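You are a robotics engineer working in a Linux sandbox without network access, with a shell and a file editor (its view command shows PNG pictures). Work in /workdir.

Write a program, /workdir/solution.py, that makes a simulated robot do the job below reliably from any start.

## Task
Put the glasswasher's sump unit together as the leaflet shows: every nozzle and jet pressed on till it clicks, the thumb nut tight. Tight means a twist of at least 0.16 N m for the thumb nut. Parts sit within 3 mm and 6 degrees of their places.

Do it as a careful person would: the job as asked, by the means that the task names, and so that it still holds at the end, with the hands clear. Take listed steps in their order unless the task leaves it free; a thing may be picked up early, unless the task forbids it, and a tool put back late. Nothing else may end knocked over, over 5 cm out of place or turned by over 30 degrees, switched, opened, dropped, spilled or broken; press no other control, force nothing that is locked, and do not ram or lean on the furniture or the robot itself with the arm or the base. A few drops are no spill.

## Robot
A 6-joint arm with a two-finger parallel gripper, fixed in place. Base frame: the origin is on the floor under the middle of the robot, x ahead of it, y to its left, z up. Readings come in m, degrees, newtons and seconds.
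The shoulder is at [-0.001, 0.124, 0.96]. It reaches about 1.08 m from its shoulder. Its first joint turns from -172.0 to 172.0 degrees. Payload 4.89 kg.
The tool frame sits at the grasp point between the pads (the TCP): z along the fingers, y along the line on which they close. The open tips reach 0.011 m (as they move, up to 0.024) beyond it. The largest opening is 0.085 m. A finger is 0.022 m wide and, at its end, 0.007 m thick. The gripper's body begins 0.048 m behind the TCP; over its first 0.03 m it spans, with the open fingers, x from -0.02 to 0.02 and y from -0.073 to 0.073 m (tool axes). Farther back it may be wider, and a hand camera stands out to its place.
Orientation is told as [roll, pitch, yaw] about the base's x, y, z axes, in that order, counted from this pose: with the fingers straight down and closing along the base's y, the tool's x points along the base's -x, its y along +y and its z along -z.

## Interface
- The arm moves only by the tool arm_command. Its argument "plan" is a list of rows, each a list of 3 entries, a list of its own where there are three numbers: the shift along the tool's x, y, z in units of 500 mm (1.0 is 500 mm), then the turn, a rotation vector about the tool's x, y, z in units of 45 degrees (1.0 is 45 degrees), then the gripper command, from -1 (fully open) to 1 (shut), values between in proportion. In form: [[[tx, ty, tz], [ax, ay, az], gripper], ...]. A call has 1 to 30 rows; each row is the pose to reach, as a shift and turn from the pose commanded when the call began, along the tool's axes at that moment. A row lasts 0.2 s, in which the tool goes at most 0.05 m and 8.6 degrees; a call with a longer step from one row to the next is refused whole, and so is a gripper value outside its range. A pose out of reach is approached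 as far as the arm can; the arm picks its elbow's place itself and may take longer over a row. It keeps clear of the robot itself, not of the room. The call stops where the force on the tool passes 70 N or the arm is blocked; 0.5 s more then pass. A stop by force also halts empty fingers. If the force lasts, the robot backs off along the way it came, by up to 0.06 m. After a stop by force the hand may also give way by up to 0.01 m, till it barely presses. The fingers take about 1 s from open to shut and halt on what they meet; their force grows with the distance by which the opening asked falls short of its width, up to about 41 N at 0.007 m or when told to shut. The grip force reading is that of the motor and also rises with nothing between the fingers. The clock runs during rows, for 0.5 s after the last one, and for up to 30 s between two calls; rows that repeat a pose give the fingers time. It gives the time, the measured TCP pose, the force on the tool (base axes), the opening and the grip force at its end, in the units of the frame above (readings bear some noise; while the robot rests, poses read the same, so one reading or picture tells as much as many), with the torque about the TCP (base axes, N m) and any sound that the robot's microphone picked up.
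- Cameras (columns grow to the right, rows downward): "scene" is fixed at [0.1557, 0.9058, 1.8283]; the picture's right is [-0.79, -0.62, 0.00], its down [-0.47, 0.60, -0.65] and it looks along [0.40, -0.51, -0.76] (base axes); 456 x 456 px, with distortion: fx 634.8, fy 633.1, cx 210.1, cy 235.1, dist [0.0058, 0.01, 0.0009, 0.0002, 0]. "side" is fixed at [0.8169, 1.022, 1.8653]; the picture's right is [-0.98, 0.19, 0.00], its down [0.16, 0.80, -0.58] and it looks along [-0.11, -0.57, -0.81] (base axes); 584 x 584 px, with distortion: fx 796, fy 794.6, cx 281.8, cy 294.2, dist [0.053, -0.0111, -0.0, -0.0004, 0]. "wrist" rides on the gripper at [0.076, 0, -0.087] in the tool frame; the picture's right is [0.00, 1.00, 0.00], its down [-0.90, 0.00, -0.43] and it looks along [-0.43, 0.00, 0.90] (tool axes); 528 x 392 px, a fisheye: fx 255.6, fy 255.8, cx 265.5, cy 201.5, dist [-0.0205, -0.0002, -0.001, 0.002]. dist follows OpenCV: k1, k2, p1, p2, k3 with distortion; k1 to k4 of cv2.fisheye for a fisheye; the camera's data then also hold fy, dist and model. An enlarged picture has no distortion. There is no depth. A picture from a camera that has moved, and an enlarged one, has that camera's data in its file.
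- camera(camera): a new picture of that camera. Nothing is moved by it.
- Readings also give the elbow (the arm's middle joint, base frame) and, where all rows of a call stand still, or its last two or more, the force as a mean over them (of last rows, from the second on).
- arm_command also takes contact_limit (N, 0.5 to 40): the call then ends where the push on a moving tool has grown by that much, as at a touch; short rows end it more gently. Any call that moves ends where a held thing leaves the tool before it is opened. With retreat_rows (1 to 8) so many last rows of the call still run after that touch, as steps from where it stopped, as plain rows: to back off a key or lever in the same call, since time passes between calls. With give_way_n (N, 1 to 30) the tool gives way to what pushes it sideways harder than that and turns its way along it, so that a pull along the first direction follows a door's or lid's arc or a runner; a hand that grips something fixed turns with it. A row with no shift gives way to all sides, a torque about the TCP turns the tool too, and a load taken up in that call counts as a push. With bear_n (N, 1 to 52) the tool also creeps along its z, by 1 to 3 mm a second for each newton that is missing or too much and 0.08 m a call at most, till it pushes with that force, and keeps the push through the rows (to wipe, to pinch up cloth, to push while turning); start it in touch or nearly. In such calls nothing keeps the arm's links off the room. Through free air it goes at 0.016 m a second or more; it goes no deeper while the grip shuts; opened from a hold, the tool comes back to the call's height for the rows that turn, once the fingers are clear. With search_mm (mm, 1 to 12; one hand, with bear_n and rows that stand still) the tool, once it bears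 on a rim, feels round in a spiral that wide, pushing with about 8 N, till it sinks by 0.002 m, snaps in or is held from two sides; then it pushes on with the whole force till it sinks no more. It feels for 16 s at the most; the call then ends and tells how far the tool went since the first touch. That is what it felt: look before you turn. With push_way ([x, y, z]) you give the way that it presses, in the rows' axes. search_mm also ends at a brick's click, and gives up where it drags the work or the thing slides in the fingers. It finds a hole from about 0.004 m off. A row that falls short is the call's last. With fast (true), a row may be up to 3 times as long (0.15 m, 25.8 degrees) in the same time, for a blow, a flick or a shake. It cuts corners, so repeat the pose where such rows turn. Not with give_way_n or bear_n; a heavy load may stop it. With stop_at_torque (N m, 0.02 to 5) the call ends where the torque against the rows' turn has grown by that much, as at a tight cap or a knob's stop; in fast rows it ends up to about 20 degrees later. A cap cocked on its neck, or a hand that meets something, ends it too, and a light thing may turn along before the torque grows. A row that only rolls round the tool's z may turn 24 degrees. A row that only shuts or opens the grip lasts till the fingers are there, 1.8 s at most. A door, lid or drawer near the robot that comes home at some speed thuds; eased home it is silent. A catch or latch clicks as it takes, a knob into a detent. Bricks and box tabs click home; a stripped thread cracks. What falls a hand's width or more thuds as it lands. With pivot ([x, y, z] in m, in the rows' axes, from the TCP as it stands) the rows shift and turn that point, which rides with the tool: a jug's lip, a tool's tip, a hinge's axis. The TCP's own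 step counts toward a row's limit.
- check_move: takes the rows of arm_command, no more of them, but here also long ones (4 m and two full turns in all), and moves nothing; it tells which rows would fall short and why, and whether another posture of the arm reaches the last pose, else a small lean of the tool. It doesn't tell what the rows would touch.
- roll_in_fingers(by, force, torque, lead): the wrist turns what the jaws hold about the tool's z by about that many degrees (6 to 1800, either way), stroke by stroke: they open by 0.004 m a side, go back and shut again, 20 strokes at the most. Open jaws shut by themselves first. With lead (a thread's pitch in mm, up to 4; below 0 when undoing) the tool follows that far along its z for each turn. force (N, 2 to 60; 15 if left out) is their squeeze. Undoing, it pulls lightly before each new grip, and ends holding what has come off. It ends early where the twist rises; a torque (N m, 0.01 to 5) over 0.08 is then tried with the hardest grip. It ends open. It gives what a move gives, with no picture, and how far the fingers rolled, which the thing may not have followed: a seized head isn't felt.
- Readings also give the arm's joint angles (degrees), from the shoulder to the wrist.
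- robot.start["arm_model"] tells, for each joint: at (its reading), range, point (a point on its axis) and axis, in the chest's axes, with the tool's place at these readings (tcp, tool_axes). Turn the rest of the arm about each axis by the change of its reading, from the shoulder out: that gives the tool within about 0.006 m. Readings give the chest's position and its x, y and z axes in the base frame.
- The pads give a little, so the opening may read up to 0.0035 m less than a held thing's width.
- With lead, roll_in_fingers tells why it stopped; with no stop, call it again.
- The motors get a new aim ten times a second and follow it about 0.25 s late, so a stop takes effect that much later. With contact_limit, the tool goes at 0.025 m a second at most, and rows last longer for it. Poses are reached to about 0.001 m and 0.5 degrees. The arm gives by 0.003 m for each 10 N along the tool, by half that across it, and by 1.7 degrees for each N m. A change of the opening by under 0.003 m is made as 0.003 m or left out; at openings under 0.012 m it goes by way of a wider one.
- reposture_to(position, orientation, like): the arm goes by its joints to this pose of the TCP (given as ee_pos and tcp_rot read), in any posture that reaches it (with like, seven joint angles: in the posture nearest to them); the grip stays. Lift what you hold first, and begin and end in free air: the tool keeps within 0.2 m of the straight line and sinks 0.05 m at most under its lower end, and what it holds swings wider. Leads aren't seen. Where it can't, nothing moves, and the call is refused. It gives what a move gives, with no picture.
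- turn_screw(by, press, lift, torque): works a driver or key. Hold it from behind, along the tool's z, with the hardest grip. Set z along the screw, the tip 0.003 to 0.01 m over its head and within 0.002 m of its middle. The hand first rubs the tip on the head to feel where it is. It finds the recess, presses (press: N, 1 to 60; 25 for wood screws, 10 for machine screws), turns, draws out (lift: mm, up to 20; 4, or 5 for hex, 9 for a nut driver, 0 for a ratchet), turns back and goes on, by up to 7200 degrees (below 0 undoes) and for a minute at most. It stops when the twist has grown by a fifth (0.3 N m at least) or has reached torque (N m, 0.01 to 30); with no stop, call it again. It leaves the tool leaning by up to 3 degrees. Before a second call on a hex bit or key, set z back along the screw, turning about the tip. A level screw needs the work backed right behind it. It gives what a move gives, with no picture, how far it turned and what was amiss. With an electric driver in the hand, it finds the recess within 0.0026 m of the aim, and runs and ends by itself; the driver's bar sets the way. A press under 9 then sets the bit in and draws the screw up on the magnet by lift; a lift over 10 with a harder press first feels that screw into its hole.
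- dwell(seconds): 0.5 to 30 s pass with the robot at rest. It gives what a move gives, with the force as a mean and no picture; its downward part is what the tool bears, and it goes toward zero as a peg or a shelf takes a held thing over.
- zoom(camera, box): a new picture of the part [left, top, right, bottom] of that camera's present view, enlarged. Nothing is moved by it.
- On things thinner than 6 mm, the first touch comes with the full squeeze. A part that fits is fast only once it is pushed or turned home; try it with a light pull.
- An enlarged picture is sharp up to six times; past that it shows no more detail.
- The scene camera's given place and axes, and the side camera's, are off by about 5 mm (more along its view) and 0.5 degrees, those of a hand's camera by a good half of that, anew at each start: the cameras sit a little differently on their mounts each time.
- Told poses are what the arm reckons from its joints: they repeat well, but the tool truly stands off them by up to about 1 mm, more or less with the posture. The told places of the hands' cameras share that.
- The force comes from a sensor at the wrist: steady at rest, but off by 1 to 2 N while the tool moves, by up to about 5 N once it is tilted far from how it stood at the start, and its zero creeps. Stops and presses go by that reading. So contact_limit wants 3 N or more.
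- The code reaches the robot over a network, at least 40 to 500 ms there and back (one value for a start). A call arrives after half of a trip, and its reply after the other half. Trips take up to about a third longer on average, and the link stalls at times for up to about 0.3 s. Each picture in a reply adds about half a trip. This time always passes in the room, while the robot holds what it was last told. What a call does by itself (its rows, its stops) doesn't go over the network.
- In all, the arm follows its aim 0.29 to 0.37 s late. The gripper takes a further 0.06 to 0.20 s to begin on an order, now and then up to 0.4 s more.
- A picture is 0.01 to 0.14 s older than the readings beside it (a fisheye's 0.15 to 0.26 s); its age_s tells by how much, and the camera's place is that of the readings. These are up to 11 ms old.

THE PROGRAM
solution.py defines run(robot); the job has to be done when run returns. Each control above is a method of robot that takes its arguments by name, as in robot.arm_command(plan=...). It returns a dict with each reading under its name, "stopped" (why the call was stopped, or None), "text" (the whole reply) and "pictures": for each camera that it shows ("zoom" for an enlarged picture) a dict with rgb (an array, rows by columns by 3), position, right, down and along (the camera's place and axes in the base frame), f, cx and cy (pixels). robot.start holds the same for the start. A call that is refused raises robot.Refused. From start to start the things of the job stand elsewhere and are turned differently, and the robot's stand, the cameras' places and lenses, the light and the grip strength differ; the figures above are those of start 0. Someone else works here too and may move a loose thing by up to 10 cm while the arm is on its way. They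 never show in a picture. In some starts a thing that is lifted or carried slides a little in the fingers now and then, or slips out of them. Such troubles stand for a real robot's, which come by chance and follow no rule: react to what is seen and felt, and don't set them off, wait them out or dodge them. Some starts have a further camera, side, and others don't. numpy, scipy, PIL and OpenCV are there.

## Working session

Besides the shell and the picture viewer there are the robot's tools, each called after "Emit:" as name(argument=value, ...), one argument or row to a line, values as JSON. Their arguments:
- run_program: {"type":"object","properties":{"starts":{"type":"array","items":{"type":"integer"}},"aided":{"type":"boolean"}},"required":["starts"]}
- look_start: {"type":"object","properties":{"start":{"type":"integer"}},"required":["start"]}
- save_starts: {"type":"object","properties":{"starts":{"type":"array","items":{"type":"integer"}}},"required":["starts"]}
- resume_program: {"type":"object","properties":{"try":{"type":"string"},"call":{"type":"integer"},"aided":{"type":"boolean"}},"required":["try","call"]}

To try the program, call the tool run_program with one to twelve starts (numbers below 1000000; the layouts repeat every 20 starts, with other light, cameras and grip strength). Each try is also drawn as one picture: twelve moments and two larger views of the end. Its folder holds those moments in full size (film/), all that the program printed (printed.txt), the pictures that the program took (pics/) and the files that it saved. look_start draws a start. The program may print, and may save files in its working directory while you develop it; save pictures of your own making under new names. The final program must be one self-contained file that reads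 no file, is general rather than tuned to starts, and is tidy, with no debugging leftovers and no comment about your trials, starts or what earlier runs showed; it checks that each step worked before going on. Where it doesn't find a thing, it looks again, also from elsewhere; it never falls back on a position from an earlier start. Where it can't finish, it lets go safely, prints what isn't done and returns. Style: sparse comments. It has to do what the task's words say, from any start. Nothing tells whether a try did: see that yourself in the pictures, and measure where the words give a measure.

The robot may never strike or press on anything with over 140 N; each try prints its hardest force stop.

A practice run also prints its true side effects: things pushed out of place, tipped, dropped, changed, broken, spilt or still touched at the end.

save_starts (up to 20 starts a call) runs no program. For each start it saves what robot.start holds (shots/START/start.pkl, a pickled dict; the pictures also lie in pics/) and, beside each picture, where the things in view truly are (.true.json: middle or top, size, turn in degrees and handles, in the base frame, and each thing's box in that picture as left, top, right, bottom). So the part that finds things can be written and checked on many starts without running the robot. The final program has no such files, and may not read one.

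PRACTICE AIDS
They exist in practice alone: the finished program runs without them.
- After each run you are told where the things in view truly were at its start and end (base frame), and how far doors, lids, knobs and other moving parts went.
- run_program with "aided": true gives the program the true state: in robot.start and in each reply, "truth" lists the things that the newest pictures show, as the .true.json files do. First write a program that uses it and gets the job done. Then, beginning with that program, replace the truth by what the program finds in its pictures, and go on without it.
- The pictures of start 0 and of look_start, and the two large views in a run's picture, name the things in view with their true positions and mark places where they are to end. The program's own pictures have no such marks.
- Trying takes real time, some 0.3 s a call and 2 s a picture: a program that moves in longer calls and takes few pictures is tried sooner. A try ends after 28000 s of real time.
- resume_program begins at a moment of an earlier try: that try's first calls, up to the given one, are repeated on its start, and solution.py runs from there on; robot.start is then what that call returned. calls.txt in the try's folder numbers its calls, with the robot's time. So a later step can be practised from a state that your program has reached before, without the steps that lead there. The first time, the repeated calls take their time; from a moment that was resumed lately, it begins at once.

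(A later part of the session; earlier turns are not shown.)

Emit:
run_program(
  starts=[40,42,46,49],
)

```text
start 40: the program ran to its end; ended at 1105 s after 548 calls; force stops 0; side effects: none; picture: runs/025_start40/film.png
truly, at the start (base frame, m): sump plate middle [0.666, 0.241, 0.799], turned -90.0 degrees; fine filter middle [0.775, 0.006, 0.744], turned -90.0 degrees; scrap strainer middle [0.824, 0.201, 0.74], turned -10.0 degrees; overflow pipe middle [0.533, -0.24, 0.745], turned -111.0 degrees; bearing ring middle [0.766, 0.461, 0.736], turned -89.0 degrees; wash arm middle [0.679, 0.593, 0.739], turned -179.0 degrees; spacer bush middle [0.507, 0.227, 0.728], turned 177.0 degrees; rinse arm middle [0.68, 0.525, 0.737], turned -179.0 degrees; bearing ring middle [0.691, 0.459, 0.736], turned -89.0 degrees; wash nozzle middle [0.792, -0.225, 0.728], turned -5.0 degrees; wash nozzle middle [0.489, -0.072, 0.728], turned 21.0 degrees; wash nozzle middle [0.497, 0.13, 0.728], turned 137.0 degrees; wash nozzle middle [0.927, -0.076, 0.728], turned 100.0 degrees; rinse jet middle [0.502, -0.004, 0.728], turned 46.0 degrees; rinse jet middle [0.548, -0.029, 0.734], turned 91.0 degrees; rinse jet middle [0.648, -0.225, 0.728], turned 67.0 degrees
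truly, at the end (base frame, m): sump plate middle [0.673, 0.211, 0.799], turned -90.0 degrees; fine filter middle [0.624, 0.296, 0.76], turned -50.0 degrees; scrap strainer middle [0.624, 0.296, 0.774], turned 0.0 degrees; overflow pipe middle [0.624, 0.126, 0.767], turned -55.0 degrees; bearing ring middle [0.673, 0.21, 0.862], turned -101.0 degrees; wash arm middle [0.673, 0.211, 0.813], turned 90.0 degrees; spacer bush middle [0.673, 0.21, 0.832], turned 177.0 degrees; rinse arm middle [0.673, 0.21, 0.851], turned 180.0 degrees; bearing ring middle [0.673, 0.21, 0.797], turned -104.0 degrees; wash nozzle middle [0.673, 0.326, 0.826], turned 115.0 degrees; wash nozzle middle [0.673, 0.271, 0.826], turned 111.0 degrees; wash nozzle middle [0.672, 0.151, 0.827], turned 113.0 degrees; wash nozzle middle [0.672, 0.096, 0.826], turned 76.0 degrees; rinse jet middle [0.565, 0.21, 0.862], turned 69.0 degrees; rinse jet middle [0.728, 0.21, 0.862], turned 90.0 degrees; rinse jet middle [0.781, 0.21, 0.862], turned 92.0 degrees
Trying again: the overflow pipe slipped out of the fingers
Trying again: the rinse jet has slid in the fingers

start 42: the program ran to its end; ended at 1478 s after 791 calls; force stops 0; side effects: none; picture: runs/025_start42/film.png
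truly, at the start (base frame, m): sump plate middle [0.567, 0.034, 0.799], turned -90.0 degrees; fine filter middle [0.675, -0.194, 0.744], turned -90.0 degrees; scrap strainer middle [0.382, -0.293, 0.74], turned -103.0 degrees; overflow pipe middle [0.651, -0.43, 0.745], turned 73.0 degrees; bearing ring middle [0.65, 0.243, 0.736], turned -91.0 degrees; wash arm middle [0.567, 0.379, 0.739], turned 179.0 degrees; spacer bush middle [0.391, 0.006, 0.728], turned -146.0 degrees; rinse arm middle [0.566, 0.311, 0.737], turned 179.0 degrees; bearing ring middle [0.575, 0.244, 0.736], turned -91.0 degrees; wash nozzle middle [0.44, -0.183, 0.734], turned 124.0 degrees; wash nozzle middle [0.581, -0.421, 0.728], turned -37.0 degrees; wash nozzle middle [0.421, 0.064, 0.728], turned -93.0 degrees; wash nozzle middle [0.389, -0.059, 0.728], turned -23.0 degrees; rinse jet middle [0.439, -0.224, 0.734], turned -51.0 degrees; rinse jet middle [0.391, -0.128, 0.728], turned 103.0 degrees; rinse jet middle [0.489, -0.436, 0.728], turned -84.0 degrees
truly, at the end (base frame, m): sump plate middle [0.567, 0.034, 0.799], turned -90.0 degrees; fine filter middle [0.517, 0.119, 0.76], turned -80.0 degrees; scrap strainer middle [0.517, 0.119, 0.774], turned -43.0 degrees; overflow pipe middle [0.517, -0.051, 0.767], turned 113.0 degrees; bearing ring middle [0.567, 0.033, 0.862], turned -110.0 degrees; wash arm middle [0.567, 0.034, 0.813], turned 90.0 degrees; spacer bush middle [0.567, 0.033, 0.832], turned -128.0 degrees; rinse arm middle [0.567, 0.033, 0.851], turned -179.0 degrees; bearing ring middle [0.567, 0.034, 0.797], turned -111.0 degrees; wash nozzle middle [0.566, -0.081, 0.826], turned -101.0 degrees; wash nozzle middle [0.568, 0.149, 0.826], turned -173.0 degrees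; wash nozzle middle [0.566, -0.026, 0.826], turned -172.0 degrees; wash nozzle middle [0.567, 0.094, 0.826], turned 126.0 degrees; rinse jet middle [0.622, 0.034, 0.862], turned 0.0 degrees; rinse jet middle [0.512, 0.033, 0.862], turned 144.0 degrees; rinse jet middle [0.459, 0.032, 0.862], turned -28.0 degrees
Trying again: the wash nozzle missed its peg
Trying again: the wash nozzle missed its peg
Trying again: the wash nozzle missed its peg
Trying again: the wash nozzle missed its peg
Trying again: the wash nozzle missed its peg
Trying again: the wash nozzle missed its peg
Trying again: the wash nozzle missed its peg

start 46: the program ran to its end; ended at 1046 s after 548 calls; force stops 0; side effects: none; picture: runs/025_start46/film.png
truly, at the start (base frame, m): sump plate middle [0.621, 0.151, 0.799], turned -90.0 degrees; fine filter middle [0.725, -0.094, 0.744], turned -90.0 degrees; scrap strainer middle [0.862, -0.217, 0.74], turned -150.0 degrees; overflow pipe middle [0.719, -0.232, 0.751], turned -90.0 degrees; bearing ring middle [0.712, 0.358, 0.736], turned -90.0 degrees; wash arm middle [0.627, 0.492, 0.739], turned 180.0 degrees; spacer bush middle [0.786, 0.293, 0.728], turned -17.0 degrees; rinse arm middle [0.627, 0.424, 0.737], turned 180.0 degrees; bearing ring middle [0.637, 0.358, 0.736], turned -90.0 degrees; wash nozzle middle [0.587, -0.081, 0.734], turned -90.0 degrees; wash nozzle middle [0.44, 0.103, 0.728], turned -95.0 degrees; wash nozzle middle [0.75, -0.314, 0.728], turned 11.0 degrees; wash nozzle middle [0.433, 0.054, 0.728], turned -163.0 degrees; rinse jet middle [0.49, -0.308, 0.728], turned -54.0 degrees; rinse jet middle [0.487, -0.212, 0.734], turned -15.0 degrees; rinse jet middle [0.488, -0.154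, 0.734], turned -164.0 degrees
truly, at the end (base frame, m): sump plate middle [0.621, 0.151, 0.799], turned -90.0 degrees; fine filter middle [0.571, 0.236, 0.76], turned -40.0 degrees; scrap strainer middle [0.57, 0.236, 0.774], turned -119.0 degrees; overflow pipe middle [0.571, 0.066, 0.767], turned -90.0 degrees; bearing ring middle [0.622, 0.151, 0.862], turned -101.0 degrees; wash arm middle [0.62, 0.151, 0.813], turned 90.0 degrees; spacer bush middle [0.621, 0.151, 0.832], turned 21.0 degrees; rinse arm middle [0.622, 0.151, 0.851], turned -179.0 degrees; bearing ring middle [0.621, 0.151, 0.797], turned -103.0 degrees; wash nozzle middle [0.62, 0.036, 0.827], turned -105.0 degrees; wash nozzle middle [0.62, 0.091, 0.826], turned 105.0 degrees; wash nozzle middle [0.621, 0.266, 0.827], turned 160.0 degrees; wash nozzle middle [0.621, 0.211, 0.826], turned -63.0 degrees; rinse jet middle [0.73, 0.152, 0.862], turned 6.0 degrees; rinse jet middle [0.677, 0.151, 0.862], turned 20.0 degrees; rinse jet middle [0.567, 0.15, 0.862], turned -134.0 degrees
Trying again: the rinse jet slipped out of the fingers

start 49: the program ran to its end; ended at 1307 s after 705 calls; force stops 0; side effects: none; picture: runs/025_start49/film.png
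truly, at the start (base frame, m): sump plate middle [0.664, 0.045, 0.799], turned -90.0 degrees; fine filter middle [0.775, -0.194, 0.744], turned -90.0 degrees; scrap strainer middle [0.753, -0.424, 0.74], turned 83.0 degrees; overflow pipe middle [0.955, -0.311, 0.745], turned 18.0 degrees; bearing ring middle [0.759, 0.258, 0.736], turned -95.0 degrees; wash arm middle [0.685, 0.398, 0.739], turned 175.0 degrees; spacer bush middle [0.511, 0.092, 0.728], turned -160.0 degrees; rinse arm middle [0.679, 0.33, 0.737], turned 175.0 degrees; bearing ring middle [0.684, 0.264, 0.736], turned -95.0 degrees; wash nozzle middle [0.491, -0.308, 0.728], turned 23.0 degrees; wash nozzle middle [0.542, -0.156, 0.734], turned 45.0 degrees; wash nozzle middle [0.568, -0.401, 0.728], turned -168.0 degrees; wash nozzle middle [0.624, -0.436, 0.728], turned 36.0 degrees; rinse jet middle [0.492, -0.09, 0.728], turned 68.0 degrees; rinse jet middle [0.522, -0.011, 0.728], turned 103.0 degrees; rinse jet middle [0.546, -0.208, 0.734], turned -71.0 degrees
truly, at the end (base frame, m): sump plate middle [0.664, 0.044, 0.799], turned -90.0 degrees; fine filter middle [0.614, 0.129, 0.76], turned -80.0 degrees; scrap strainer middle [0.615, 0.128, 0.774], turned 133.0 degrees; overflow pipe middle [0.615, -0.041, 0.767], turned 28.0 degrees; bearing ring middle [0.664, 0.045, 0.862], turned -115.0 degrees; wash arm middle [0.663, 0.045, 0.813], turned 90.0 degrees; spacer bush middle [0.663, 0.044, 0.832], turned -170.0 degrees; rinse arm middle [0.664, 0.045, 0.851], turned -180.0 degrees; bearing ring middle [0.663, 0.044, 0.797], turned -111.0 degrees; wash nozzle middle [0.663, 0.105, 0.826], turned 113.0 degrees; wash nozzle middle [0.663, -0.015, 0.826], turned 6.0 degrees; wash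 nozzle middle [0.664, -0.07, 0.826], turned 85.0 degrees; wash nozzle middle [0.663, 0.16, 0.826], turned -142.0 degrees; rinse jet middle [0.609, 0.045, 0.862], turned 86.0 degrees; rinse jet middle [0.719, 0.045, 0.862], turned 104.0 degrees; rinse jet middle [0.556, 0.044, 0.862], turned -71.0 degrees
Trying again: the wash nozzle missed its peg
Trying again: the wash nozzle missed its peg
Trying again: the wash nozzle missed its peg
Trying again: the wash nozzle missed its peg
Trying again: the wash nozzle missed its peg
```

```bash
cd /workdir; python3 dev/sum.py 025; grep -h "left the tool" runs/025*/log.txt | cut -c1-110; tail -qn1 runs/025*/log.txt | grep -o "cpu.*"
```

```text
== 025_start40 50:!overflow pipe slipped out of the fingers; 53:inspect(pipe 0.19 [1.2 -1.3 0.0]); 55:inspect(pipe 0.2 [0.7 1.1 6.0]); 57:inspect(pipe 0.23 [-0.2 2.8 14.0]); 70:held(pipe 0.47 [0.2 -0.1 -0.4] [0.5 0.3 -0.0]); 171:left61.6; 173:left60.8; 274:set(nozzle 32 1 20.2); 408:nut proud 0.1; 421:held(jet 0.57 [6.1 -0.0 -6.4] [-0.2 5.0 -0.0]); 421:!rinse jet has slid in the fingers; 422:set(jet 4 1 13.7); 513:set(jet 24 1 20.0); 548:askew [-0.3 -0.4] | EMPTY: strainer0.45 strainer0.52 nozzle0.31 bush0.35 jet0.33
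== 025_start42 47:held(pipe 0.52 [0.3 0.2 -0.6] [-0.1 0.1 0.0]); 176:inspect(nozzle 0.65 [-1.1 4.1 4.0]); 204:set(nozzle 0 0 36.9); 224:held(nozzle 0.74 [-0.7 0.4 2.5] [0.5 0.2 -0.0]); 235:noclick; 237:held(nozzle 0.69 [0.5 -0.1 -4.9] [-1.8 1.6 0.0]); 237:depth -0.1; 238:!wash nozzle missed its peg; 239:set(nozzle 2 2 24.2); 276:noclick; 278:held(nozzle 0.52 [-0.7 -0.4 -1.1] [2.1 2.3 -0.0]); 278:depth 1.1; 279:!wash nozzle missed its peg; 284:held(nozzle 0.64 [1.4 0.2 -1.9] [1.6 0.7 -0.1]); 295:noclick; 297:depth -1.6; 298:!wash nozzle missed its peg; 299:set(nozzle 4 4 16.4); 330:noclick; 332:held(nozzle 0.65 [0.9 -0.2 -2.5] [2.4 2.7 0.1]); 332:depth -1.0; 333:!wash nozzle missed its peg; 334:set(nozzle 2 2 32.0); 366:noclick; 368:held(nozzle 0.65 [0.6 0.4 -4.0] [-2.5 1.7 0.0]); 368:depth -0.6; 369:!wash nozzle missed its peg; 370:set(nozzle 2 2 25.6); 414:set(nozzle 10 0 29.7); 442:noclick; 444:held(nozzle 0.66 [0.4 -0.1 -3.2] [1.0 0.2 -0.1]); 444:depth 1.3; 445:!wash nozzle missed its peg; 446:set(nozzle 0 1 34.2); 475:noclick; 477:held(nozzle 0.69 [0.2 0.4 -4.9] [-1.0 1.6 -0.1]); 477:depth 0.9; 478:!wash nozzle missed its peg; 479:set(nozzle 2 1 35.5); 616:nut proud -0.8; 644:inspect(jet 0.63 [-4.4 -0.1 4.0]); 650:set(jet -10 0 32.5); 687:set(jet 10 0 43.2); 734:set(jet 24 1 16.4); 771:askew [-0.0 -9.0]; 780:askew [8.8 -0.4]; 791:askew [0.6 -0.5] | EMPTY: nozzle0.33 ring0.31 jet0.33
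== 025_start46 47:held(pipe 0.52 [0.4 -0.2 1.2] [0.1 1.1 0.0]); 130:inspect(ring 0.52 [-0.5 0.1 -0.1]); 217:noclick; 219:held(nozzle 0.78 [1.2 0.5 -3.3] [-0.1 5.0 0.0]); 219:depth 5.9; 247:set(nozzle 18 0 37.2); 383:nut proud 0.3; 392:set(jet -10 0 40.4); 431:set(jet -10 0 40.5); 470:set(jet 18 0 39.2); 471:!rinse jet slipped out of the fingers; 511:set(jet 10 0 40.7); 548:askew [0.2 -0.6] | EMPTY: strainer0.39 strainer0.37 nozzle0.33 bush0.34 jet0.31
== 025_start49 52:left12.0; 132:inspect(ring 0.58 [-2.2 -0.5 1.9]); 157:seen(nozzle 0.5 [0.6 0.7 0.1]); 161:set(nozzle 0 0 35.4); 225:set(nozzle 0 0 33.6); 253:noclick; 255:held(nozzle 0.6 [-1.7 0.3 -4.0] [0.1 -1.0 -0.0]); 255:depth 1.4; 256:!wash nozzle missed its peg; 257:set(nozzle 0 1 17.4); 289:noclick; 291:held(nozzle 0.69 [0.8 -0.2 -3.2] [1.0 0.9 -0.0]); 291:depth -2.3; 292:!wash nozzle missed its peg; 293:set(nozzle 0 1 19.0); 310:seat(nozzle 0.48 [-12.0 2.4 0.0]); 344:set(nozzle 18 0 29.7); 375:noclick; 377:held(nozzle 0.63 [-0.6 0.1 -3.5] [-0.5 -1.9 -0.0]); 377:depth 0.5; 378:!wash nozzle missed its peg; 379:set(nozzle -2 0 25.7); 408:noclick; 410:held(nozzle 0.66 [-2.1 -0.1 -5.2] [0.9 -1.8 -0.1]); 410:depth -0.4; 411:!wash nozzle missed its peg; 412:set(nozzle -2 0 24.5); 443:noclick; 445:held(nozzle 0.55 [-0.6 0.2 -5.6] [0.5 5.7 0.0]); 445:depth -0.9; 446:!wash nozzle missed its peg; 447:set(nozzle 6 1 27.6); 588:nut proud -0.4; 591:inspect(nut 0.52 [-1.5 0.7 2.1]); 597:set(jet 10 0 35.9); 705:askew [0.1 0.0] | EMPTY: strainer0.37 strainer0.32 strainer0.39 jet0.32
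50 mv plan=12 t=88 [614.9, 15.0, 833.8] [0.0, -25.3, -34.3] F [-0.2, 1.1, 0.9] M [-0.09, 0.0, -0.02] w=0.0 | j
471 mv plan=10 t=930 [556.2, -109.7, 779.6] [0.0, -18.0, -75.0] F [-1.0, 0.1, 1.4] M [0.04, -0.09, 0.05] w=0.0
cpu 54
cpu 76
cpu 57
cpu 73
```

```bash
cd /workdir && ls . src dev runs | head -120 && wc -l src/*.py && cat dev/build.sh
```

```text
.:
__pycache__
dev
pics
runs
shots
solution.py
src
start0

dev:
a.png
b.png
base.py
build.sh
edit.py
geo.py
lib.py
log.sh
pics.py
prof.py
scene0.png
scene1.png
sheet.py
side0.png
side1.png
src_v1
sum.py
t.py
t2.py
t_grasp.py
t_held.py
t_press.py
t_survey.py
truth.py
vis.py
wrist0.png
wrist1.png
x_debug.py
x_e.py
x_empty.py
x_mini.py
x_pos.py
x_probe.py
x_survey.py
z.sh

runs:
002_start0
003_start0
004_start0
005_start0
006_start0
006_start8
007_start0
007_start21
007_start22
007_start23
007_start25
007_start27
007_start28
007_start33
007_start34
007_start35
007_start37
007_start39
008_start21
009_start21
009_start22
009_start23
009_start25
010_start0
011_start21
011_start22
011_start23
011_start25
012_start21
013_start21
014_start21
015_start21
016_start21
017_start21
018_start21
019_start21
020_start21
021_start40
021_start42
021_start44
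021_start46
021_start48
021_start49
022_start21
023_start49
024_start37
025_start40
025_start42
025_start46
025_start49

src:
a_base.py
b_shapes.py
c_view.py
d_fit.py
e_room.py
e_spot.py
f_arm.py
g_job.py
   69 src/a_base.py
  184 src/b_shapes.py
   69 src/c_view.py
  162 src/d_fit.py
  138 src/e_room.py
  140 src/e_spot.py
  160 src/f_arm.py
  690 src/g_job.py
 1612 total
#!/bin/bash
cd /workdir; cat src/*.py "$@" > solution.py; python3 -m py_compile solution.py
```

```bash
cd /workdir && cat src/a_base.py src/b_shapes.py src/c_view.py
```

```text
"""Assembles the glasswasher's sump unit in the order of its leaflet."""
from contextlib import suppress
from copy import copy
from dataclasses import dataclass
from functools import cached_property

import cv2
import numpy as np
from scipy import ndimage
from scipy.optimize import least_squares
from scipy.spatial.transform import Rotation

MM = 1e-3
UP = np.array([0.0, 0.0, 1.0])


class Failed(Exception):
    """A step that can't be finished."""


class Retry(Exception):
    """A step that has to begin again with a new look."""


class Slipped(Retry):
    """The held part is gone."""


def unit(v):
    return v / np.maximum(np.linalg.norm(v, axis=-1, keepdims=True), 1e-12)


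def turn(vector):
    return Rotation.from_rotvec(vector).as_matrix()


def level(yaw):
    return turn(UP * np.radians(yaw))


def heading(v):
    return np.degrees(np.arctan2(v[1], v[0]))


def wrap(angle, period=360):
    return (angle + period / 2) % period - period / 2


def off_line(point, origin, way):
    return float(np.linalg.norm(np.cross(point - origin, unit(way))))


def apart(a, b):
    return float(np.hypot(a[0] - b[0], a[1] - b[1]))


def angle(a, b):
    return float(np.degrees(np.arccos(np.clip(unit(a) @ unit(b), -1, 1))))


def tilt(axes):
    return angle(axes[:, 2], UP)


def hand_axes(yaw, lean=0.0):
    """Fingers down, camera behind them as seen along yaw; lean tips the wrist to the camera's side."""
    return level(yaw) @ turn([0, -np.radians(lean), 0]) @ np.diag([-1.0, 1.0, -1.0])


class Lathe:
    """A solid of revolution: its outline as (radius, height) in mm, about an upright axis at (x, y)."""

    def __init__(self, profile, x=0.0, y=0.0, lowest=0.0):
        self.profile = np.array(profile, float) * MM
        self.origin = np.array([x, y, 0.0]) * MM
        self.lowest = lowest * MM
        cells = np.round(self.profile * 1e4).astype(np.int32)
        body = np.zeros(cells.max(0)[::-1] + 3, np.uint8)
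        cv2.fillPoly(body, [cells + [0, 1]], 1)
        self.body = cv2.erode(body, np.ones((3, 3)))

    def moved(self, offset):
        other = copy(self)
        other.origin = self.origin + offset
        return other

    def edges(self, eye):
        """Points and tangents of the rims and flanks that are visible from eye."""
        eye = eye - self.origin
        points, tangents = [], []
        for r, z in self.profile:
            if r > 0:
                a = np.linspace(0, 2 * np.pi, int(np.clip(r / MM * 6, 24, 56)), endpoint=False)
                points.append(np.c_[r * np.cos(a), r * np.sin(a), z + 0 * a])
                tangents.append(np.c_[-np.sin(a), np.cos(a), 0 * a])
        for (r0, z0), (r1, z1) in zip(self.profile, self.profile[1:]):
            if z0 - z1 > 3.5 * MM:
                cosine = (r0 + (r1 - r0) * (eye[2] - z0) / (z1 - z0)) / max(np.hypot(*eye[:2]), 1e-9)
                for side in (-1, 1) if abs(cosine) < 0.8 else ():
                    a = np.arctan2(eye[1], eye[0]) + side * np.arccos(cosine)
                    ends = np.outer([r0, r1], [np.cos(a), np.sin(a), 0]) + np.outer([z0, z1], UP)
                    line = np.linspace(*ends, int((z0 - z1) / MM) + 2)[1:-1]
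                    points.append(line)
                    tangents.append(np.tile(unit(ends[1] - ends[0]), (len(line), 1)))
        points, tangents = np.vstack(points), np.vstack(tangents)
        way = points[:, None] + unit(eye - points)[:, None] * np.geomspace(0.5 * MM, 0.1, 48)[:, None]
        rows = np.clip(way[..., 2] * 1e4 + 1.5, 0, self.body.shape[0] - 1).astype(int)
        columns = np.clip(np.hypot(way[..., 0], way[..., 1]) * 1e4 + 0.5, 0, self.body.shape[1] - 1).astype(int)
        visible = ~self.body[rows, columns].any(1) & (points[:, 2] >= self.lowest)
        return points[visible] + self.origin, tangents[visible]


def sleeve(radius, height, lowest=0.0):
    return Lathe([(8.5, 1.2), (8.5, height - 1.25), (9.75, height), (radius - 0.65, height),
                  (radius, height - 0.65), (radius, 0.65)], lowest=lowest)


def peg(x, radius, hole, top):
    return Lathe([(0, top), (hole, top), (radius, top - 1.25), (radius, top - 8), (0, top - 8)], x, lowest=top - 2)


def socket(hole, bore, seat):
    return Lathe([(0, 22), (hole, 22), (bore, 22), (bore, 33.7), (bore + 2, 35.8), (bore + 4.1, 35.6),
                  (bore + 4.5, 18), (0, 18)], *seat[:2] / MM, lowest=20)


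PLATE_HALF = (0.105, 0.14)
PLATE_TOP, SOCKET_FLOOR, SOCKET_RIM, SHOULDER, SHAFT_END, SPINDLE_TOP = 0.022, 0.022, 0.036, 0.076, 0.146, 0.158
FILTER_SEAT, PIPE_SEAT = np.array([-0.05, 0.085, 0.0]), np.array([-0.05, -0.085, 0.0])
FILTER_SOCKET, PIPE_SOCKET = [socket(20.3, 25.6, FILTER_SEAT)], [socket(11.4, 16.6, PIPE_SEAT)]
SPINDLE = [Lathe([(0, 157.6), (3.6, 157.6), (5, 155.8), (5, 146), (6.5, 146), (8, 144.4), (8, 76), (0, 76)],
                 lowest=122)]
PLATE = FILTER_SOCKET + PIPE_SOCKET + SPINDLE
WASH_PEGS, RINSE_PEGS = (-115, -60, 60, 115), (-108, -55, 55, 108)
TRAY_FLOOR, TRAY_RIM, RAIL_HEIGHT = 0.006, 0.015, 0.008
LEAFLET_HALF, LEAFLET_SLOPE = (0.15, 0.21), 52


@dataclass(frozen=True, eq=False)
class Kind:
    """A kind of part. Its colour shows on face, a ring given by two radii and a height in mm.
    The fingers take it where it is width wide, with their tips hold_at above its foot."""
    name: str
    count: int
    colour: str
    face: tuple
    radius: float
    height: float
    width: float
    hold_at: float
    shape: list
    pegs: tuple = ()

    def span(self):
        """The radius of the ball that holds the part."""
        return self.pegs[-1] * MM + 0.02 if self.pegs else np.hypot(self.radius, self.height / 2)


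PIPE = Kind("overflow pipe", 1, "pitch", (0, 12.5, 50), 0.016, 0.05, 0.032, 0.022,
            [Lathe([(12.5, 0), (12.5, 48.8), (14.8, 50), (16, 47.8), (16, 2)], lowest=1)])
FILTER = Kind("fine filter", 1, "blue", (21.7, 25, 36), 0.025, 0.036, 0.05, 0.018,
              [Lathe([(21.7, 0), (21.7, 34.6), (22.9, 36), (24.95, 35.3), (25, 1.5)], lowest=1)])
STRAINER = Kind("scrap strainer", 1, "dotted", (6, 25, 26), 0.025, 0.04, 0.012, 0.028,
                [Lathe([(0, 40), (4.8, 40), (6, 38.8), (6, 26), (25, 26), (25, 24), (21, 24), (21, 1.5), (0, 0)])])
RING = Kind("bearing ring", 2, "white", (9, 16, 5), 0.016, 0.005, 0.032, -0.003, [sleeve(16, 5)])
WASH_ARM = Kind("wash arm", 1, "grey", (9, 20.4, 24.4), 0.0205, 0.0244, 0.041, 0.01,
                [sleeve(20.45, 24.4, 18)] + [peg(x, 5, 3.1, 26.1) for x in WASH_PEGS], WASH_PEGS)
NOZZLE = Kind("wash nozzle", 4, "yellow", (2.9, 9.3, 15), 0.01, 0.016, 0.0195, 0.002,
              [Lathe([(0, 16.2), (2.9, 16.2), (7, 16), (9.65, 12), (9.65, 0), (5.5, 0), (0, 0)])])
BUSH = Kind("spacer bush", 1, "brass", (9, 13, 16), 0.013, 0.016, 0.026, 0.003, [sleeve(12.95, 16)])
RINSE_ARM = Kind("rinse arm", 1, "white", (9, 15.5, 20), 0.0155, 0.02, 0.031, 0.004,
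                 [sleeve(15.5, 20, 14)] + [peg(x, 3.5, 1.6, 22.1) for x in RINSE_PEGS], RINSE_PEGS)
NUT = Kind("thumb nut", 1, "black", (0, 16.4, 19), 0.017, 0.02, 0.033, 0.004,
           [Lathe([(0, 20), (14, 20), (16.6, 16.9), (16.6, 0), (5.5, 0), (0, 0)])])
JET = Kind("rinse jet", 4, "red", (1.4, 7, 15), 0.0075, 0.016, 0.0145, 0.002,
           [Lathe([(0, 16.2), (1.4, 16.2), (4.5, 16), (7.2, 12), (7.2, 0), (4, 0), (0, 0)])])
KINDS = (PIPE, FILTER, STRAINER, RING, WASH_ARM, NOZZLE, BUSH, RINSE_ARM, NUT, JET)
EITHER_WAY_UP, VIVID = (PIPE, FILTER, RING, BUSH), (FILTER, NOZZLE, BUSH, JET)


@dataclass(frozen=True, eq=False)
class Seat:
    """Where a part goes, in the axes of its carrier (None for the plate).
    The guide is the socket, spindle or peg that takes it, and begins mouth above the seat.
    Till it is pressed or screwed home, the part stands proud of the seat.
    An arm tips on the spindle by sag degrees when one of its pegs is pushed."""
    kind: Kind
    carrier: Kind
    offset: np.ndarray
    mouth: float
    guide: list
    proud: float = 0.0
    yaw: float = 0.0
    sag: float = 0.0


def on_spindle(kind, height, **more):
    return Seat(kind, None, UP * height, SPINDLE_TOP - height, SPINDLE, **more)


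def on_pegs(kind, arm, height, sag):
    return [Seat(kind, arm, np.array([arm.pegs[k] * MM, 0, height]), 0.008, [arm.shape[k + 1]], proud=0.008,
                 sag=sag * np.sign(arm.pegs[k])) for k in (1, 2, 0, 3)]


LEAFLET = [Seat(PIPE, None, PIPE_SEAT + UP * SOCKET_FLOOR, 0.014, PIPE_SOCKET),
           Seat(FILTER, None, FILTER_SEAT + UP * SOCKET_FLOOR, 0.014, FILTER_SOCKET),
           Seat(STRAINER, FILTER, UP * 0.012, 0.024, FILTER.shape),
           on_spindle(RING, SHOULDER),
           on_spindle(WASH_ARM, 0.081, yaw=90),
           *on_pegs(NOZZLE, WASH_ARM, 0.018, 4.5),
           on_spindle(BUSH, 0.105),
           on_spindle(RINSE_ARM, 0.121),
           on_spindle(RING, 0.141),
           on_spindle(NUT, SHAFT_END, proud=0.008),
           *on_pegs(JET, RINSE_ARM, 0.014, 4.2)]
THREAD_PITCH, NUT_TORQUE, HARDEST_PRESS = 0.0015, 0.28, 52


@dataclass(eq=False)
class Pose:
    """The middle of a thing's foot, its axes as columns, and the share of its edges that a picture bore out."""
    at: np.ndarray
    axes: np.ndarray
    quality: float = 0.0

    def point(self, offset):
        return self.at + np.asarray(offset) @ self.axes.T

    def shifted(self, offset):
        return Pose(self.point(offset), self.axes, self.quality)

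    def raised(self, by):
        return Pose(self.at + UP * by, self.axes, self.quality)

    def at_height(self, z):
        return self.raised(z - self.at[2])

    def turned(self, pivot, rotation, shift=0.0):
        return Pose(pivot + rotation @ (self.at - pivot) + shift, rotation @ self.axes, self.quality)

    def towards(self, other, share):
        rotation = Rotation.from_matrix(other.axes @ self.axes.T).as_rotvec()
        return self.turned(self.at, turn(rotation * share), (other.at - self.at) * share)

    def swung(self, pivot, yaw):
        return self.turned(pivot, level(yaw))

    def __matmul__(self, other):
        return Pose(self.point(other.at), self.axes @ other.axes, other.quality)

    def inverse(self):
        return Pose(-self.at @ self.axes, self.axes.T)
class View:
    """A picture with its camera; mount corrects the told place and axes of the hand camera."""

    def __init__(self, picture, mount=np.zeros(6)):
        self.picture = picture
        self.rgb = np.ascontiguousarray(picture["rgb"])
        self.smooth = cv2.GaussianBlur(self.rgb.astype(np.float32), (0, 0), 1.0)
        self.focal = np.array([picture["f"], picture.get("fy", picture["f"])])
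        self.middle = np.array([picture["cx"], picture["cy"]])
        self.told = Rotation.from_matrix([picture[k] for k in ("right", "down", "along")]).as_matrix()
        self.remount(mount)

    @cached_property
    def edges(self):
        field = edge_field(self.smooth)
        return cv2.GaussianBlur(field, (0, 0), 0.8) - 0.7 * cv2.GaussianBlur(field, (0, 0), 5)

    def remount(self, mount):
        self.axes = turn(mount[3:]) @ self.told
        self.eye = np.asarray(self.picture["position"]) + mount[:3] @ self.told

    def project(self, points):
        v = (points - self.eye) @ self.axes.T
        k = self.picture.get("dist")
        if self.picture.get("model") == "fisheye":
            t = np.arctan2(np.linalg.norm(v[..., :2], axis=-1), v[..., 2])[..., None]
            xy = unit(v[..., :2]) * t * np.polyval([*k[::-1], 1], t * t)
        else:
            xy = v[..., :2] / np.maximum(v[..., 2:], 1e-3)
            if k is not None:
                xy = xy * np.polyval([k[1], k[0], 1], np.minimum((xy * xy).sum(-1, keepdims=True), 1))
        return self.middle + self.focal * xy

    def ray(self, pixel):
        return np.append((pixel - self.middle) / self.focal, 1) @ self.axes

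    def at_height(self, ray, z):
        return self.eye + ray * (z - self.eye[2]) / ray[2]

    def shows(self, pixels, margin=2):
        return ((pixels >= margin) & (pixels < np.array(self.rgb.shape[1::-1]) - 1 - margin)).all(-1)

    def colours(self, points):
        return sample(self.smooth, self.project(points))


def sample(image, pixels):
    where = np.asarray(pixels, np.float32)
    values = cv2.remap(image, where if where.ndim == 3 else where[None], None, cv2.INTER_LINEAR,
                       borderMode=cv2.BORDER_REPLICATE)
    return values if where.ndim == 3 else values[0]


def grid(centre, axes, half_x, half_y, step):
    x, y = np.meshgrid(np.arange(-half_x, half_x, step), np.arange(-half_y, half_y, step), indexing="ij")
    return centre + x[..., None] * axes[:, 0] + y[..., None] * axes[:, 1]


def hsv(rgb):
    """Hue in degrees, saturation from 0 to 1, and brightness."""
    rgb = np.asarray(rgb, np.float32)
    return np.moveaxis(cv2.cvtColor(rgb.reshape(-1, 1, 3), cv2.COLOR_RGB2HSV).reshape(rgb.shape), -1, 0)


def is_green(rgb):
    hue, saturation, value = hsv(rgb)
    return (hue > 95) & (hue < 175) & (saturation > 0.2) & (value > 25)
```

```bash
cd /workdir && cat src/d_fit.py src/f_arm.py
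```

```text
def outline(view, shape, pose, margin=2):
    """The shape's visible edges: their points in the room, their pixels and their normals in the picture."""
    parts = [lathe.edges((view.eye - pose.at) @ pose.axes) for lathe in shape]
    points = pose.point(np.vstack([p for p, _ in parts]))
    pixels = view.project(points)
    along = unit(view.project(points + 1e-5 * np.vstack([t for _, t in parts]) @ pose.axes.T) - pixels)
    shown = view.shows(pixels, margin)
    return points[shown], pixels[shown], np.c_[along[:, 1], -along[:, 0]][shown]


def edge_field(image):
    """The direction of the edge at each pixel, as a doubled angle, weighted from 0 to 1 by its contrast."""
    image = np.log(image + 15)
    gx, gy = (cv2.Sobel(image, cv2.CV_32F, *order) / 8 for order in ((1, 0), (0, 1)))
    field = np.dstack([(gx * gx - gy * gy).sum(2), 2 * (gx * gy).sum(2)])
    size = np.sqrt(np.linalg.norm(field, axis=2, keepdims=True)) + 1e-6
    return field / (size * (size + 0.04))


def matches(view, shape, pose, search):
    """How well the outline matches the picture for each shift, in pixels, up to about search."""
    points, pixels, normals = outline(view, shape, pose)
    if len(points) < 20:
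        return np.zeros((1, 1), np.float32), pose.at
    middle = points.mean(0)
    span = int(np.clip(search * view.focal[0] / ((middle - view.eye) @ view.axes[2]), 2, 160))
    field = np.pad(view.edges, ((span, span + 1), (span, span + 1), (0, 0)))
    score = np.zeros((2 * span + 1, 2 * span + 1), np.float32)
    for (u, v), (nx, ny) in zip(np.round(pixels).astype(int), normals):
        score += field[v:v + 2 * span + 1, u:u + 2 * span + 1] @ np.float32([nx * nx - ny * ny, 2 * nx * ny])
    return score / len(points), middle


def slide(view, shape, pose, search):
    """The pose at the same height, within search, whose outline best matches the picture."""
    score, middle = matches(view, shape, pose, search)
    shift = np.array(np.unravel_index(score.argmax(), score.shape))[::-1] - len(score) // 2
    at = pose.at + view.at_height(view.ray(view.project(middle) + shift), middle[2]) - middle
    return Pose(at, pose.axes, score.max())


def nearest_edges(view, pixels, normals, reach):
    """How far along each normal the picture has an edge, and how clear it is, from 0 to 1."""
    steps = np.arange(-reach - 1, reach + 1.1, 0.5)
    line = pixels[:, None] + steps[:, None] * normals[:, None]
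    sideways = (normals[:, ::-1] * [1, -1])[:, None]
    profile = np.mean([sample(view.smooth, line + s * sideways) for s in (-1.5, 0, 1.5)], 0)
    slope = np.linalg.norm(profile[:, 2:] - profile[:, :-2], axis=2)
    before, here, after, steps = slope[:, :-2], slope[:, 1:-1], slope[:, 2:], steps[2:-2]
    peaks = here * (here >= before) * (here > after)
    nearest = np.arange(len(pixels)), np.argmax(np.sqrt(peaks) * np.exp(-0.5 * (steps / reach) ** 2), 1)
    fine = (before - after)[nearest] / np.minimum((before - 2 * here + after)[nearest], -1e-6)
    return steps[nearest[1]] + 0.25 * np.clip(fine, -1, 1), np.clip((peaks[nearest] - 1.5) / 3, 0, 1)


def fit(view, shape, pose, search=0.006, rise=0.0, sway=0.0, spin=0.0):
    """Refines a pose on a picture's edges; rise (m), sway and spin (degrees) say how unsure the rest of it is."""
    if search:
        pose = slide(view, shape, pose, search)
    doubt = np.maximum([0.01, 0.01, rise, *np.radians([sway, sway, spin])], 1e-7)
    moved = np.zeros(6)
    for reach in (5, 4, 3, 2, 2, 2):
        points, pixels, normals = outline(view, shape, pose, reach + 2)
        if len(points) < 20:
            return Pose(pose.at, pose.axes)
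        offsets, clear = nearest_edges(view, pixels, normals, reach)
        pivot = pose.point(UP * ((points.mean(0) - pose.at) @ pose.axes[:, 2]))
        nudges = [*np.eye(3), *(np.cross(axis, points - pivot) for axis in np.eye(3))]
        slopes = np.stack([((view.project(points + 1e-6 * n) - pixels) * normals).sum(1) for n in nudges], 1) * 1e6
        step = np.zeros(6)
        for _ in range(5):
            weights = 0.2 * clear / (1 + ((offsets - slopes @ step) / (0.3 * reach)) ** 2) ** 2
            step = np.linalg.solve(slopes.T * weights @ slopes + np.diag(doubt ** -2),
                                   slopes.T * weights @ offsets - moved / doubt ** 2)
        moved += step
        pose = pose.turned(pivot, turn(step[3:]), step[:3])
        pose.quality = np.mean(clear * (np.abs(offsets - slopes @ step) < 1.2))
    return pose


def best(poses):
    return max(poses, key=lambda pose: pose.quality)


def best_fit(view, shape, guesses, search, **doubts):
    """The best fit from several guesses."""
    rough = sorted((slide(view, shape, guess, search) for guess in guesses), key=lambda pose: -pose.quality)
    return best(fit(view, shape, pose, 0, **doubts) for pose in rough[:10])


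def fit_bar(view, shape, pose, rise):
    """Fits an arm that may be tipped, turned, and up to rise higher or lower: first its hub, then its pegs."""
    tops = [lathe.origin + UP * lathe.profile[:, 1].max() for lathe in shape]
    pitch, yaw = np.radians(np.mgrid[-16:16:0.7, -12:12:0.3].reshape(2, -1))
    turns = turn(np.c_[0 * yaw, pitch, yaw] @ pose.axes.T)
    found = []
    for _ in range(2):
        pose = best_fit(view, shape[:1], [pose.raised(z) for z in np.linspace(-rise, rise, 7)], 0.012 + rise / 2, sway=4)
        hub = pose.point(tops[0])
        shifts = np.arange(-rise, rise, 0.0007)[:, None] * (hub - view.eye) / (hub - view.eye)[2]
        score = 0
        for lathe, top in zip(shape[1:], pose.point(tops[1:])):
            peg_score, _ = matches(view, [lathe], pose, 0.04)
            pixels = view.project(hub + shifts[:, None] + turns @ (top - hub)) - view.project(top)
            score = score + sample(peg_score, pixels + len(peg_score) // 2)
        for k in np.argsort(-score.max(1))[:4]:
            found.append(fit(view, shape, pose.turned(hub, turns[score[k].argmax()], shifts[k]), 0, 0.003, 2, 2))
        pose = best(found)
    return pose


def dark_discs(view):
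    """The middle and the radius, in pixels, of each dark round patch."""
    grey = view.smooth.max(2)
    dark = (grey < 0.38 * cv2.morphologyEx(grey, cv2.MORPH_CLOSE, np.ones((121, 121)))).astype(np.uint8)
    dark = cv2.morphologyEx(dark, cv2.MORPH_OPEN, cv2.getStructuringElement(cv2.MORPH_ELLIPSE, (11, 11)))
    for contour in cv2.findContours(dark, cv2.RETR_EXTERNAL, cv2.CHAIN_APPROX_NONE)[0]:
        middle, radius = cv2.minEnclosingCircle(contour)
        if cv2.contourArea(contour) > 0.65 * np.pi * radius ** 2:
            yield np.array(middle), radius


def find_plate(view):
    """The plate, from the two drain holes whose distance gives its height."""
    plates = []
    discs = list(dark_discs(view))
    for large, large_radius in discs:
        for small, small_radius in discs:
            if 1.3 < large_radius / small_radius < 2.4 and 6 < apart(large, small) / large_radius < 11:
                a, b = (view.at_height(view.ray(pixel), view.eye[2] - 1) - view.eye for pixel in (large, small))
                axes = level(heading(a - b) - 90)
                hole = view.eye + a * apart(FILTER_SEAT, PIPE_SEAT) / apart(a, b)
                pose = fit(view, PLATE, Pose(hole - axes @ FILTER_SEAT - UP * SOCKET_FLOOR, axes), 0, 0.01, 0, 2)
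                plates += [pose] * bool(pose.quality > 0.4)
    return best(plates) if plates else None


def solve_mount(views, plate):
    """The hand camera's error of place and axes, the plate, and the misfit, from views of the spindle."""
    mount, tip = np.zeros(6), plate.point(UP * SHAFT_END)
    for search in (0.01, 0.002):
        sights = []
        for view in views:
            view.remount(mount)
            seen = fit(view, SPINDLE, Pose(tip - UP * SHAFT_END, plate.axes), search, rise=search / 5)
            if seen.quality > 0.35:
                sights.append((view, view.project(seen.point(UP * SHAFT_END))))
        if len(sights) < len(views) - 2:
            return mount, plate, np.inf

        def misfit(x):
            errors = [x[:3] / 0.003, x[3:6] / 0.006]
            for view, pixel in sights:
                view.remount(x[:6])
                errors.append(np.cross(unit(view.ray(pixel)), x[6:] - view.eye) / (0.15 * MM))
            return np.concatenate(errors)

        result = least_squares(misfit, np.r_[mount, tip], loss="soft_l1", f_scale=2, x_scale=MM)
        mount, tip = result.x[:6], result.x[6:]
    return mount, Pose(tip - UP * SHAFT_END, plate.axes), 0.15 * MM * np.sqrt(np.mean(result.fun[6:] ** 2))


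WIDEST = 0.085
PALM = 0.048
HOUSING = 0.048
STIFFNESS = 10 / 0.003
DRIFT = 0.1
CALIBRATION = [(90, 0, 0.03, 0.17), (90, 0, 0, 0.035), (90, 0, 0.076, 0.035), (0, 0, 0.076, 0.035), (0, -22, 0.02, 0.04),
               (0, 20, 0.02, 0.04), (0, 0, 0, 0.035), (-90, 0, 0, 0.035), (-90, 0, 0.076, 0.035), (-90, 0, 0.03, 0.17)]


def tip_reach(opening):
    """How far the fingertips stand beyond the TCP; they swing on links."""
    return np.sqrt(0.0571 ** 2 - (opening / 2 - 0.0053) ** 2) - 0.0326


def hand_points(opening):
    """Points on the hull of fingers, gripper and camera, in tool axes."""
    tip, y = tip_reach(opening), opening / 2
    half = [(x, y + out, tip) for x in np.linspace(-0.011, 0.011, 7) for out in (0, 0.0035, 0.007)]
    half += [(x, y + out, tip - back) for x in (-0.011, 0, 0.011)
             for out, back in ((0.01, 0.003), (0.013, 0.006), (0.014, 0.02), (0.016, 0.035))]
    half += [(x, out, z) for x in (-0.018, 0.018) for out, z in (
        (y + 0.032, tip - 0.044), ((y + 0.105) / 2, -0.05), (0.073, -0.08), (0.02, -PALM))]
    half += [(x, 0.016, z) for x in (-0.054, 0.07, 0.099) for z in (-0.083, -0.118)]
    half += [(0.04 * np.cos(a), 0.04 * np.sin(a), z) for a in np.linspace(0, np.pi, 5) for z in (-0.1, -0.18)]
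    return np.vstack([half, np.multiply(half, [1, -1, 1])])


class Arm:
    """Moves the hand to poses in the base frame and takes pictures with its camera; held is posed in tool axes."""

    def __init__(self, robot):
        self.robot = robot
        self.reading = robot.start
        self.aim = self.pose()
        self.opening, self.clicks, self.held = WIDEST, 0, None
        self.mount = np.zeros(6)
        self.lens = View(robot.start["pictures"]["wrist"])
        self.lens.eye = (self.lens.eye - self.aim.at) @ self.aim.axes
        self.lens.axes = self.lens.axes @ self.aim.axes
        model = robot.start["arm_model"]
        points, across = np.array([*model["point"], model["tcp"]]), np.array(model["axis"][1])
        self.base = points[0] + robot.start["chest position"]
        self.offset, self.wrist_offset = (points[6] - points[0]) @ across, (points[5] - points[4]) @ across
        self.upper_arm, self.forearm = (np.linalg.norm(np.cross(points[i + 1] - points[i], across)) for i in (2, 3))
        self.wrist_length, self.hand_length = (abs((points[7] - points[5]) @ model["axis"][i]) for i in (5, 6))

    def pose(self):
        rotation = Rotation.from_euler("xyz", self.reading["tcp_rot"], degrees=True)
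        return Pose(np.array(self.reading["ee_pos"]), rotation.as_matrix() @ hand_axes(0))

    def force(self):
        return np.array(self.reading["contact_force"])

    def width(self):
        return self.reading["gripper_width"]

    def twist(self, pose):
        """The hand's yaw, counted from the direction in which the arm reaches out."""
        out = pose.at - self.base
        swing = heading(out) - np.degrees(np.arcsin(min(self.offset / np.hypot(*out[:2]), 1)))
        return wrap(heading(pose.axes[:, 1]) - 90 - swing)

    def joints(self, pose):
        """The middles of the wrist's three housings, or None where the pose is out of reach."""
        wrist = pose.point([0, 0, -self.hand_length])
        out = wrist - self.base
        if np.hypot(*out[:2]) < 2 * self.offset or abs(self.twist(pose)) > 160:
            return None
        across = level(heading(out) - np.degrees(np.arcsin(self.offset / np.hypot(*out[:2]))))[:, 1]
        second = wrist - self.wrist_length * unit(np.cross(pose.axes[:, 2], across))
        stretch = np.linalg.norm(np.cross(second - self.base, across)) / (self.upper_arm + self.forearm)
        if not 0.2 < stretch < 0.988:
            return None
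        return np.array([wrist, second + 0.02 * across, second - (self.wrist_offset + 0.04) * across])

    def call(self, control, **arguments):
        try:
            reply = control(**arguments)
        except self.robot.Refused as refusal:
            raise Retry(f"the robot refused: {refusal}") from refusal
        self.clicks += any(sound in str(reply.get("heard")) for sound in ("snap", "click"))
        return reply

    def command(self, poses, **limits):
        """Runs through the poses, one to a row; tells whether it got to the last."""
        grip = float(np.clip(1 - 2 * self.opening / WIDEST, -1, 1))
        for first in range(0, len(poses), 30):
            rows = poses[first:first + 30]
            plan = [[((p.at - self.aim.at) @ self.aim.axes / 0.5).tolist(),
                     (Rotation.from_matrix(self.aim.axes.T @ p.axes).as_rotvec(degrees=True) / 45).tolist(), grip]
                    for p in rows]
            self.reading = self.call(self.robot.arm_command, plan=plan, **limits)
            self.aim, now = rows[-1], self.pose()
            give = 0.007 + 2 * np.linalg.norm(self.force()) / STIFFNESS
            if self.held and self.width() < 0.003:
                kind, self.held, self.aim = self.held.kind, None, now
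                raise Slipped(f"the {kind.name} slipped out of the fingers")
            if self.reading["stopped"] or np.linalg.norm(now.at - self.aim.at) > give:
                self.aim = now
                return False
        return True

    def rows(self, stops, step):
        poses = [self.aim]
        for stop in stops:
            start = poses[-1]
            degrees = np.degrees(Rotation.from_matrix(stop.axes @ start.axes.T).magnitude())
            count = int(max(np.linalg.norm(stop.at - start.at) / step, degrees / 8) + 0.999)
            poses += [start.towards(stop, k / count) for k in range(1, count + 1)]
        return poses[1:] or [stops[-1]]

    def move(self, *stops, step=0.04, rest=1, **limits):
        return self.command(self.rows(stops, step) + [stops[-1]] * rest, **limits)

    def settle(self, pose):
        """Moves the free hand there, and corrects the aim, as the robot never tells its commanded pose."""
        for _ in range(4):
            if not self.move(pose, step=0.008):
                raise Retry("the hand was held up")
            now = self.pose()
            error, skew = now.at - pose.at, Rotation.from_matrix(now.axes @ pose.axes.T).as_rotvec()
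            self.aim = Pose(pose.at + 0.5 * error, turn(0.5 * skew) @ pose.axes)
            if np.hypot(*error[:2]) < 0.0007 and np.degrees(np.linalg.norm(skew)) < 0.6:
                break

    def lower(self, pose, limit=4, step=0.002):
        """Goes down to the pose, or till the push has grown by limit; tells how far above it the hand is."""
        if not self.move(pose.at_height(self.aim.at[2]), pose, step=step, contact_limit=limit):
            if "row's line" in self.reading["text"]:
                self.aim = pose.at_height(self.aim.at[2])
        return self.pose().at[2] - pose.at[2]

    def jaws(self, opening):
        self.opening = float(np.clip(opening, 0, WIDEST))
        self.command([self.aim])

    def screw(self, torque):
        """Turns the nut between the fingers on for a while; tells whether its twist rose to the torque."""
        self.reading = self.call(self.robot.roll_in_fingers, by=1800, force=20, torque=torque, lead=THREAD_PITCH / MM)
        self.aim, self.opening = self.pose(), self.width()
        return "rose to the torque" in self.reading["text"]

    def picture(self, camera):
        return self.call(self.robot.camera, camera=camera)["pictures"][camera]

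    def look(self, point, radius):
        """An enlarged picture of the ball with that radius around the point."""
        now = self.pose()
        point = (point - now.at) @ now.axes
        size = np.array(self.lens.rgb.shape[1::-1])
        angle = np.arctan(radius / np.linalg.norm(point - self.lens.eye))
        half = int(np.clip(self.lens.focal[0] * angle, size[0] / 12, size[1] / 2))
        middle = np.clip(self.lens.project(point), half, size - half).astype(int)
        box = [*(middle - half).tolist(), *(middle + half).tolist()]
        return View(self.call(self.robot.zoom, camera="wrist", box=box)["pictures"]["zoom"], self.mount)

    def with_eye_at(self, eye, axes):
        return Pose(eye - axes @ self.lens.eye, axes)
```

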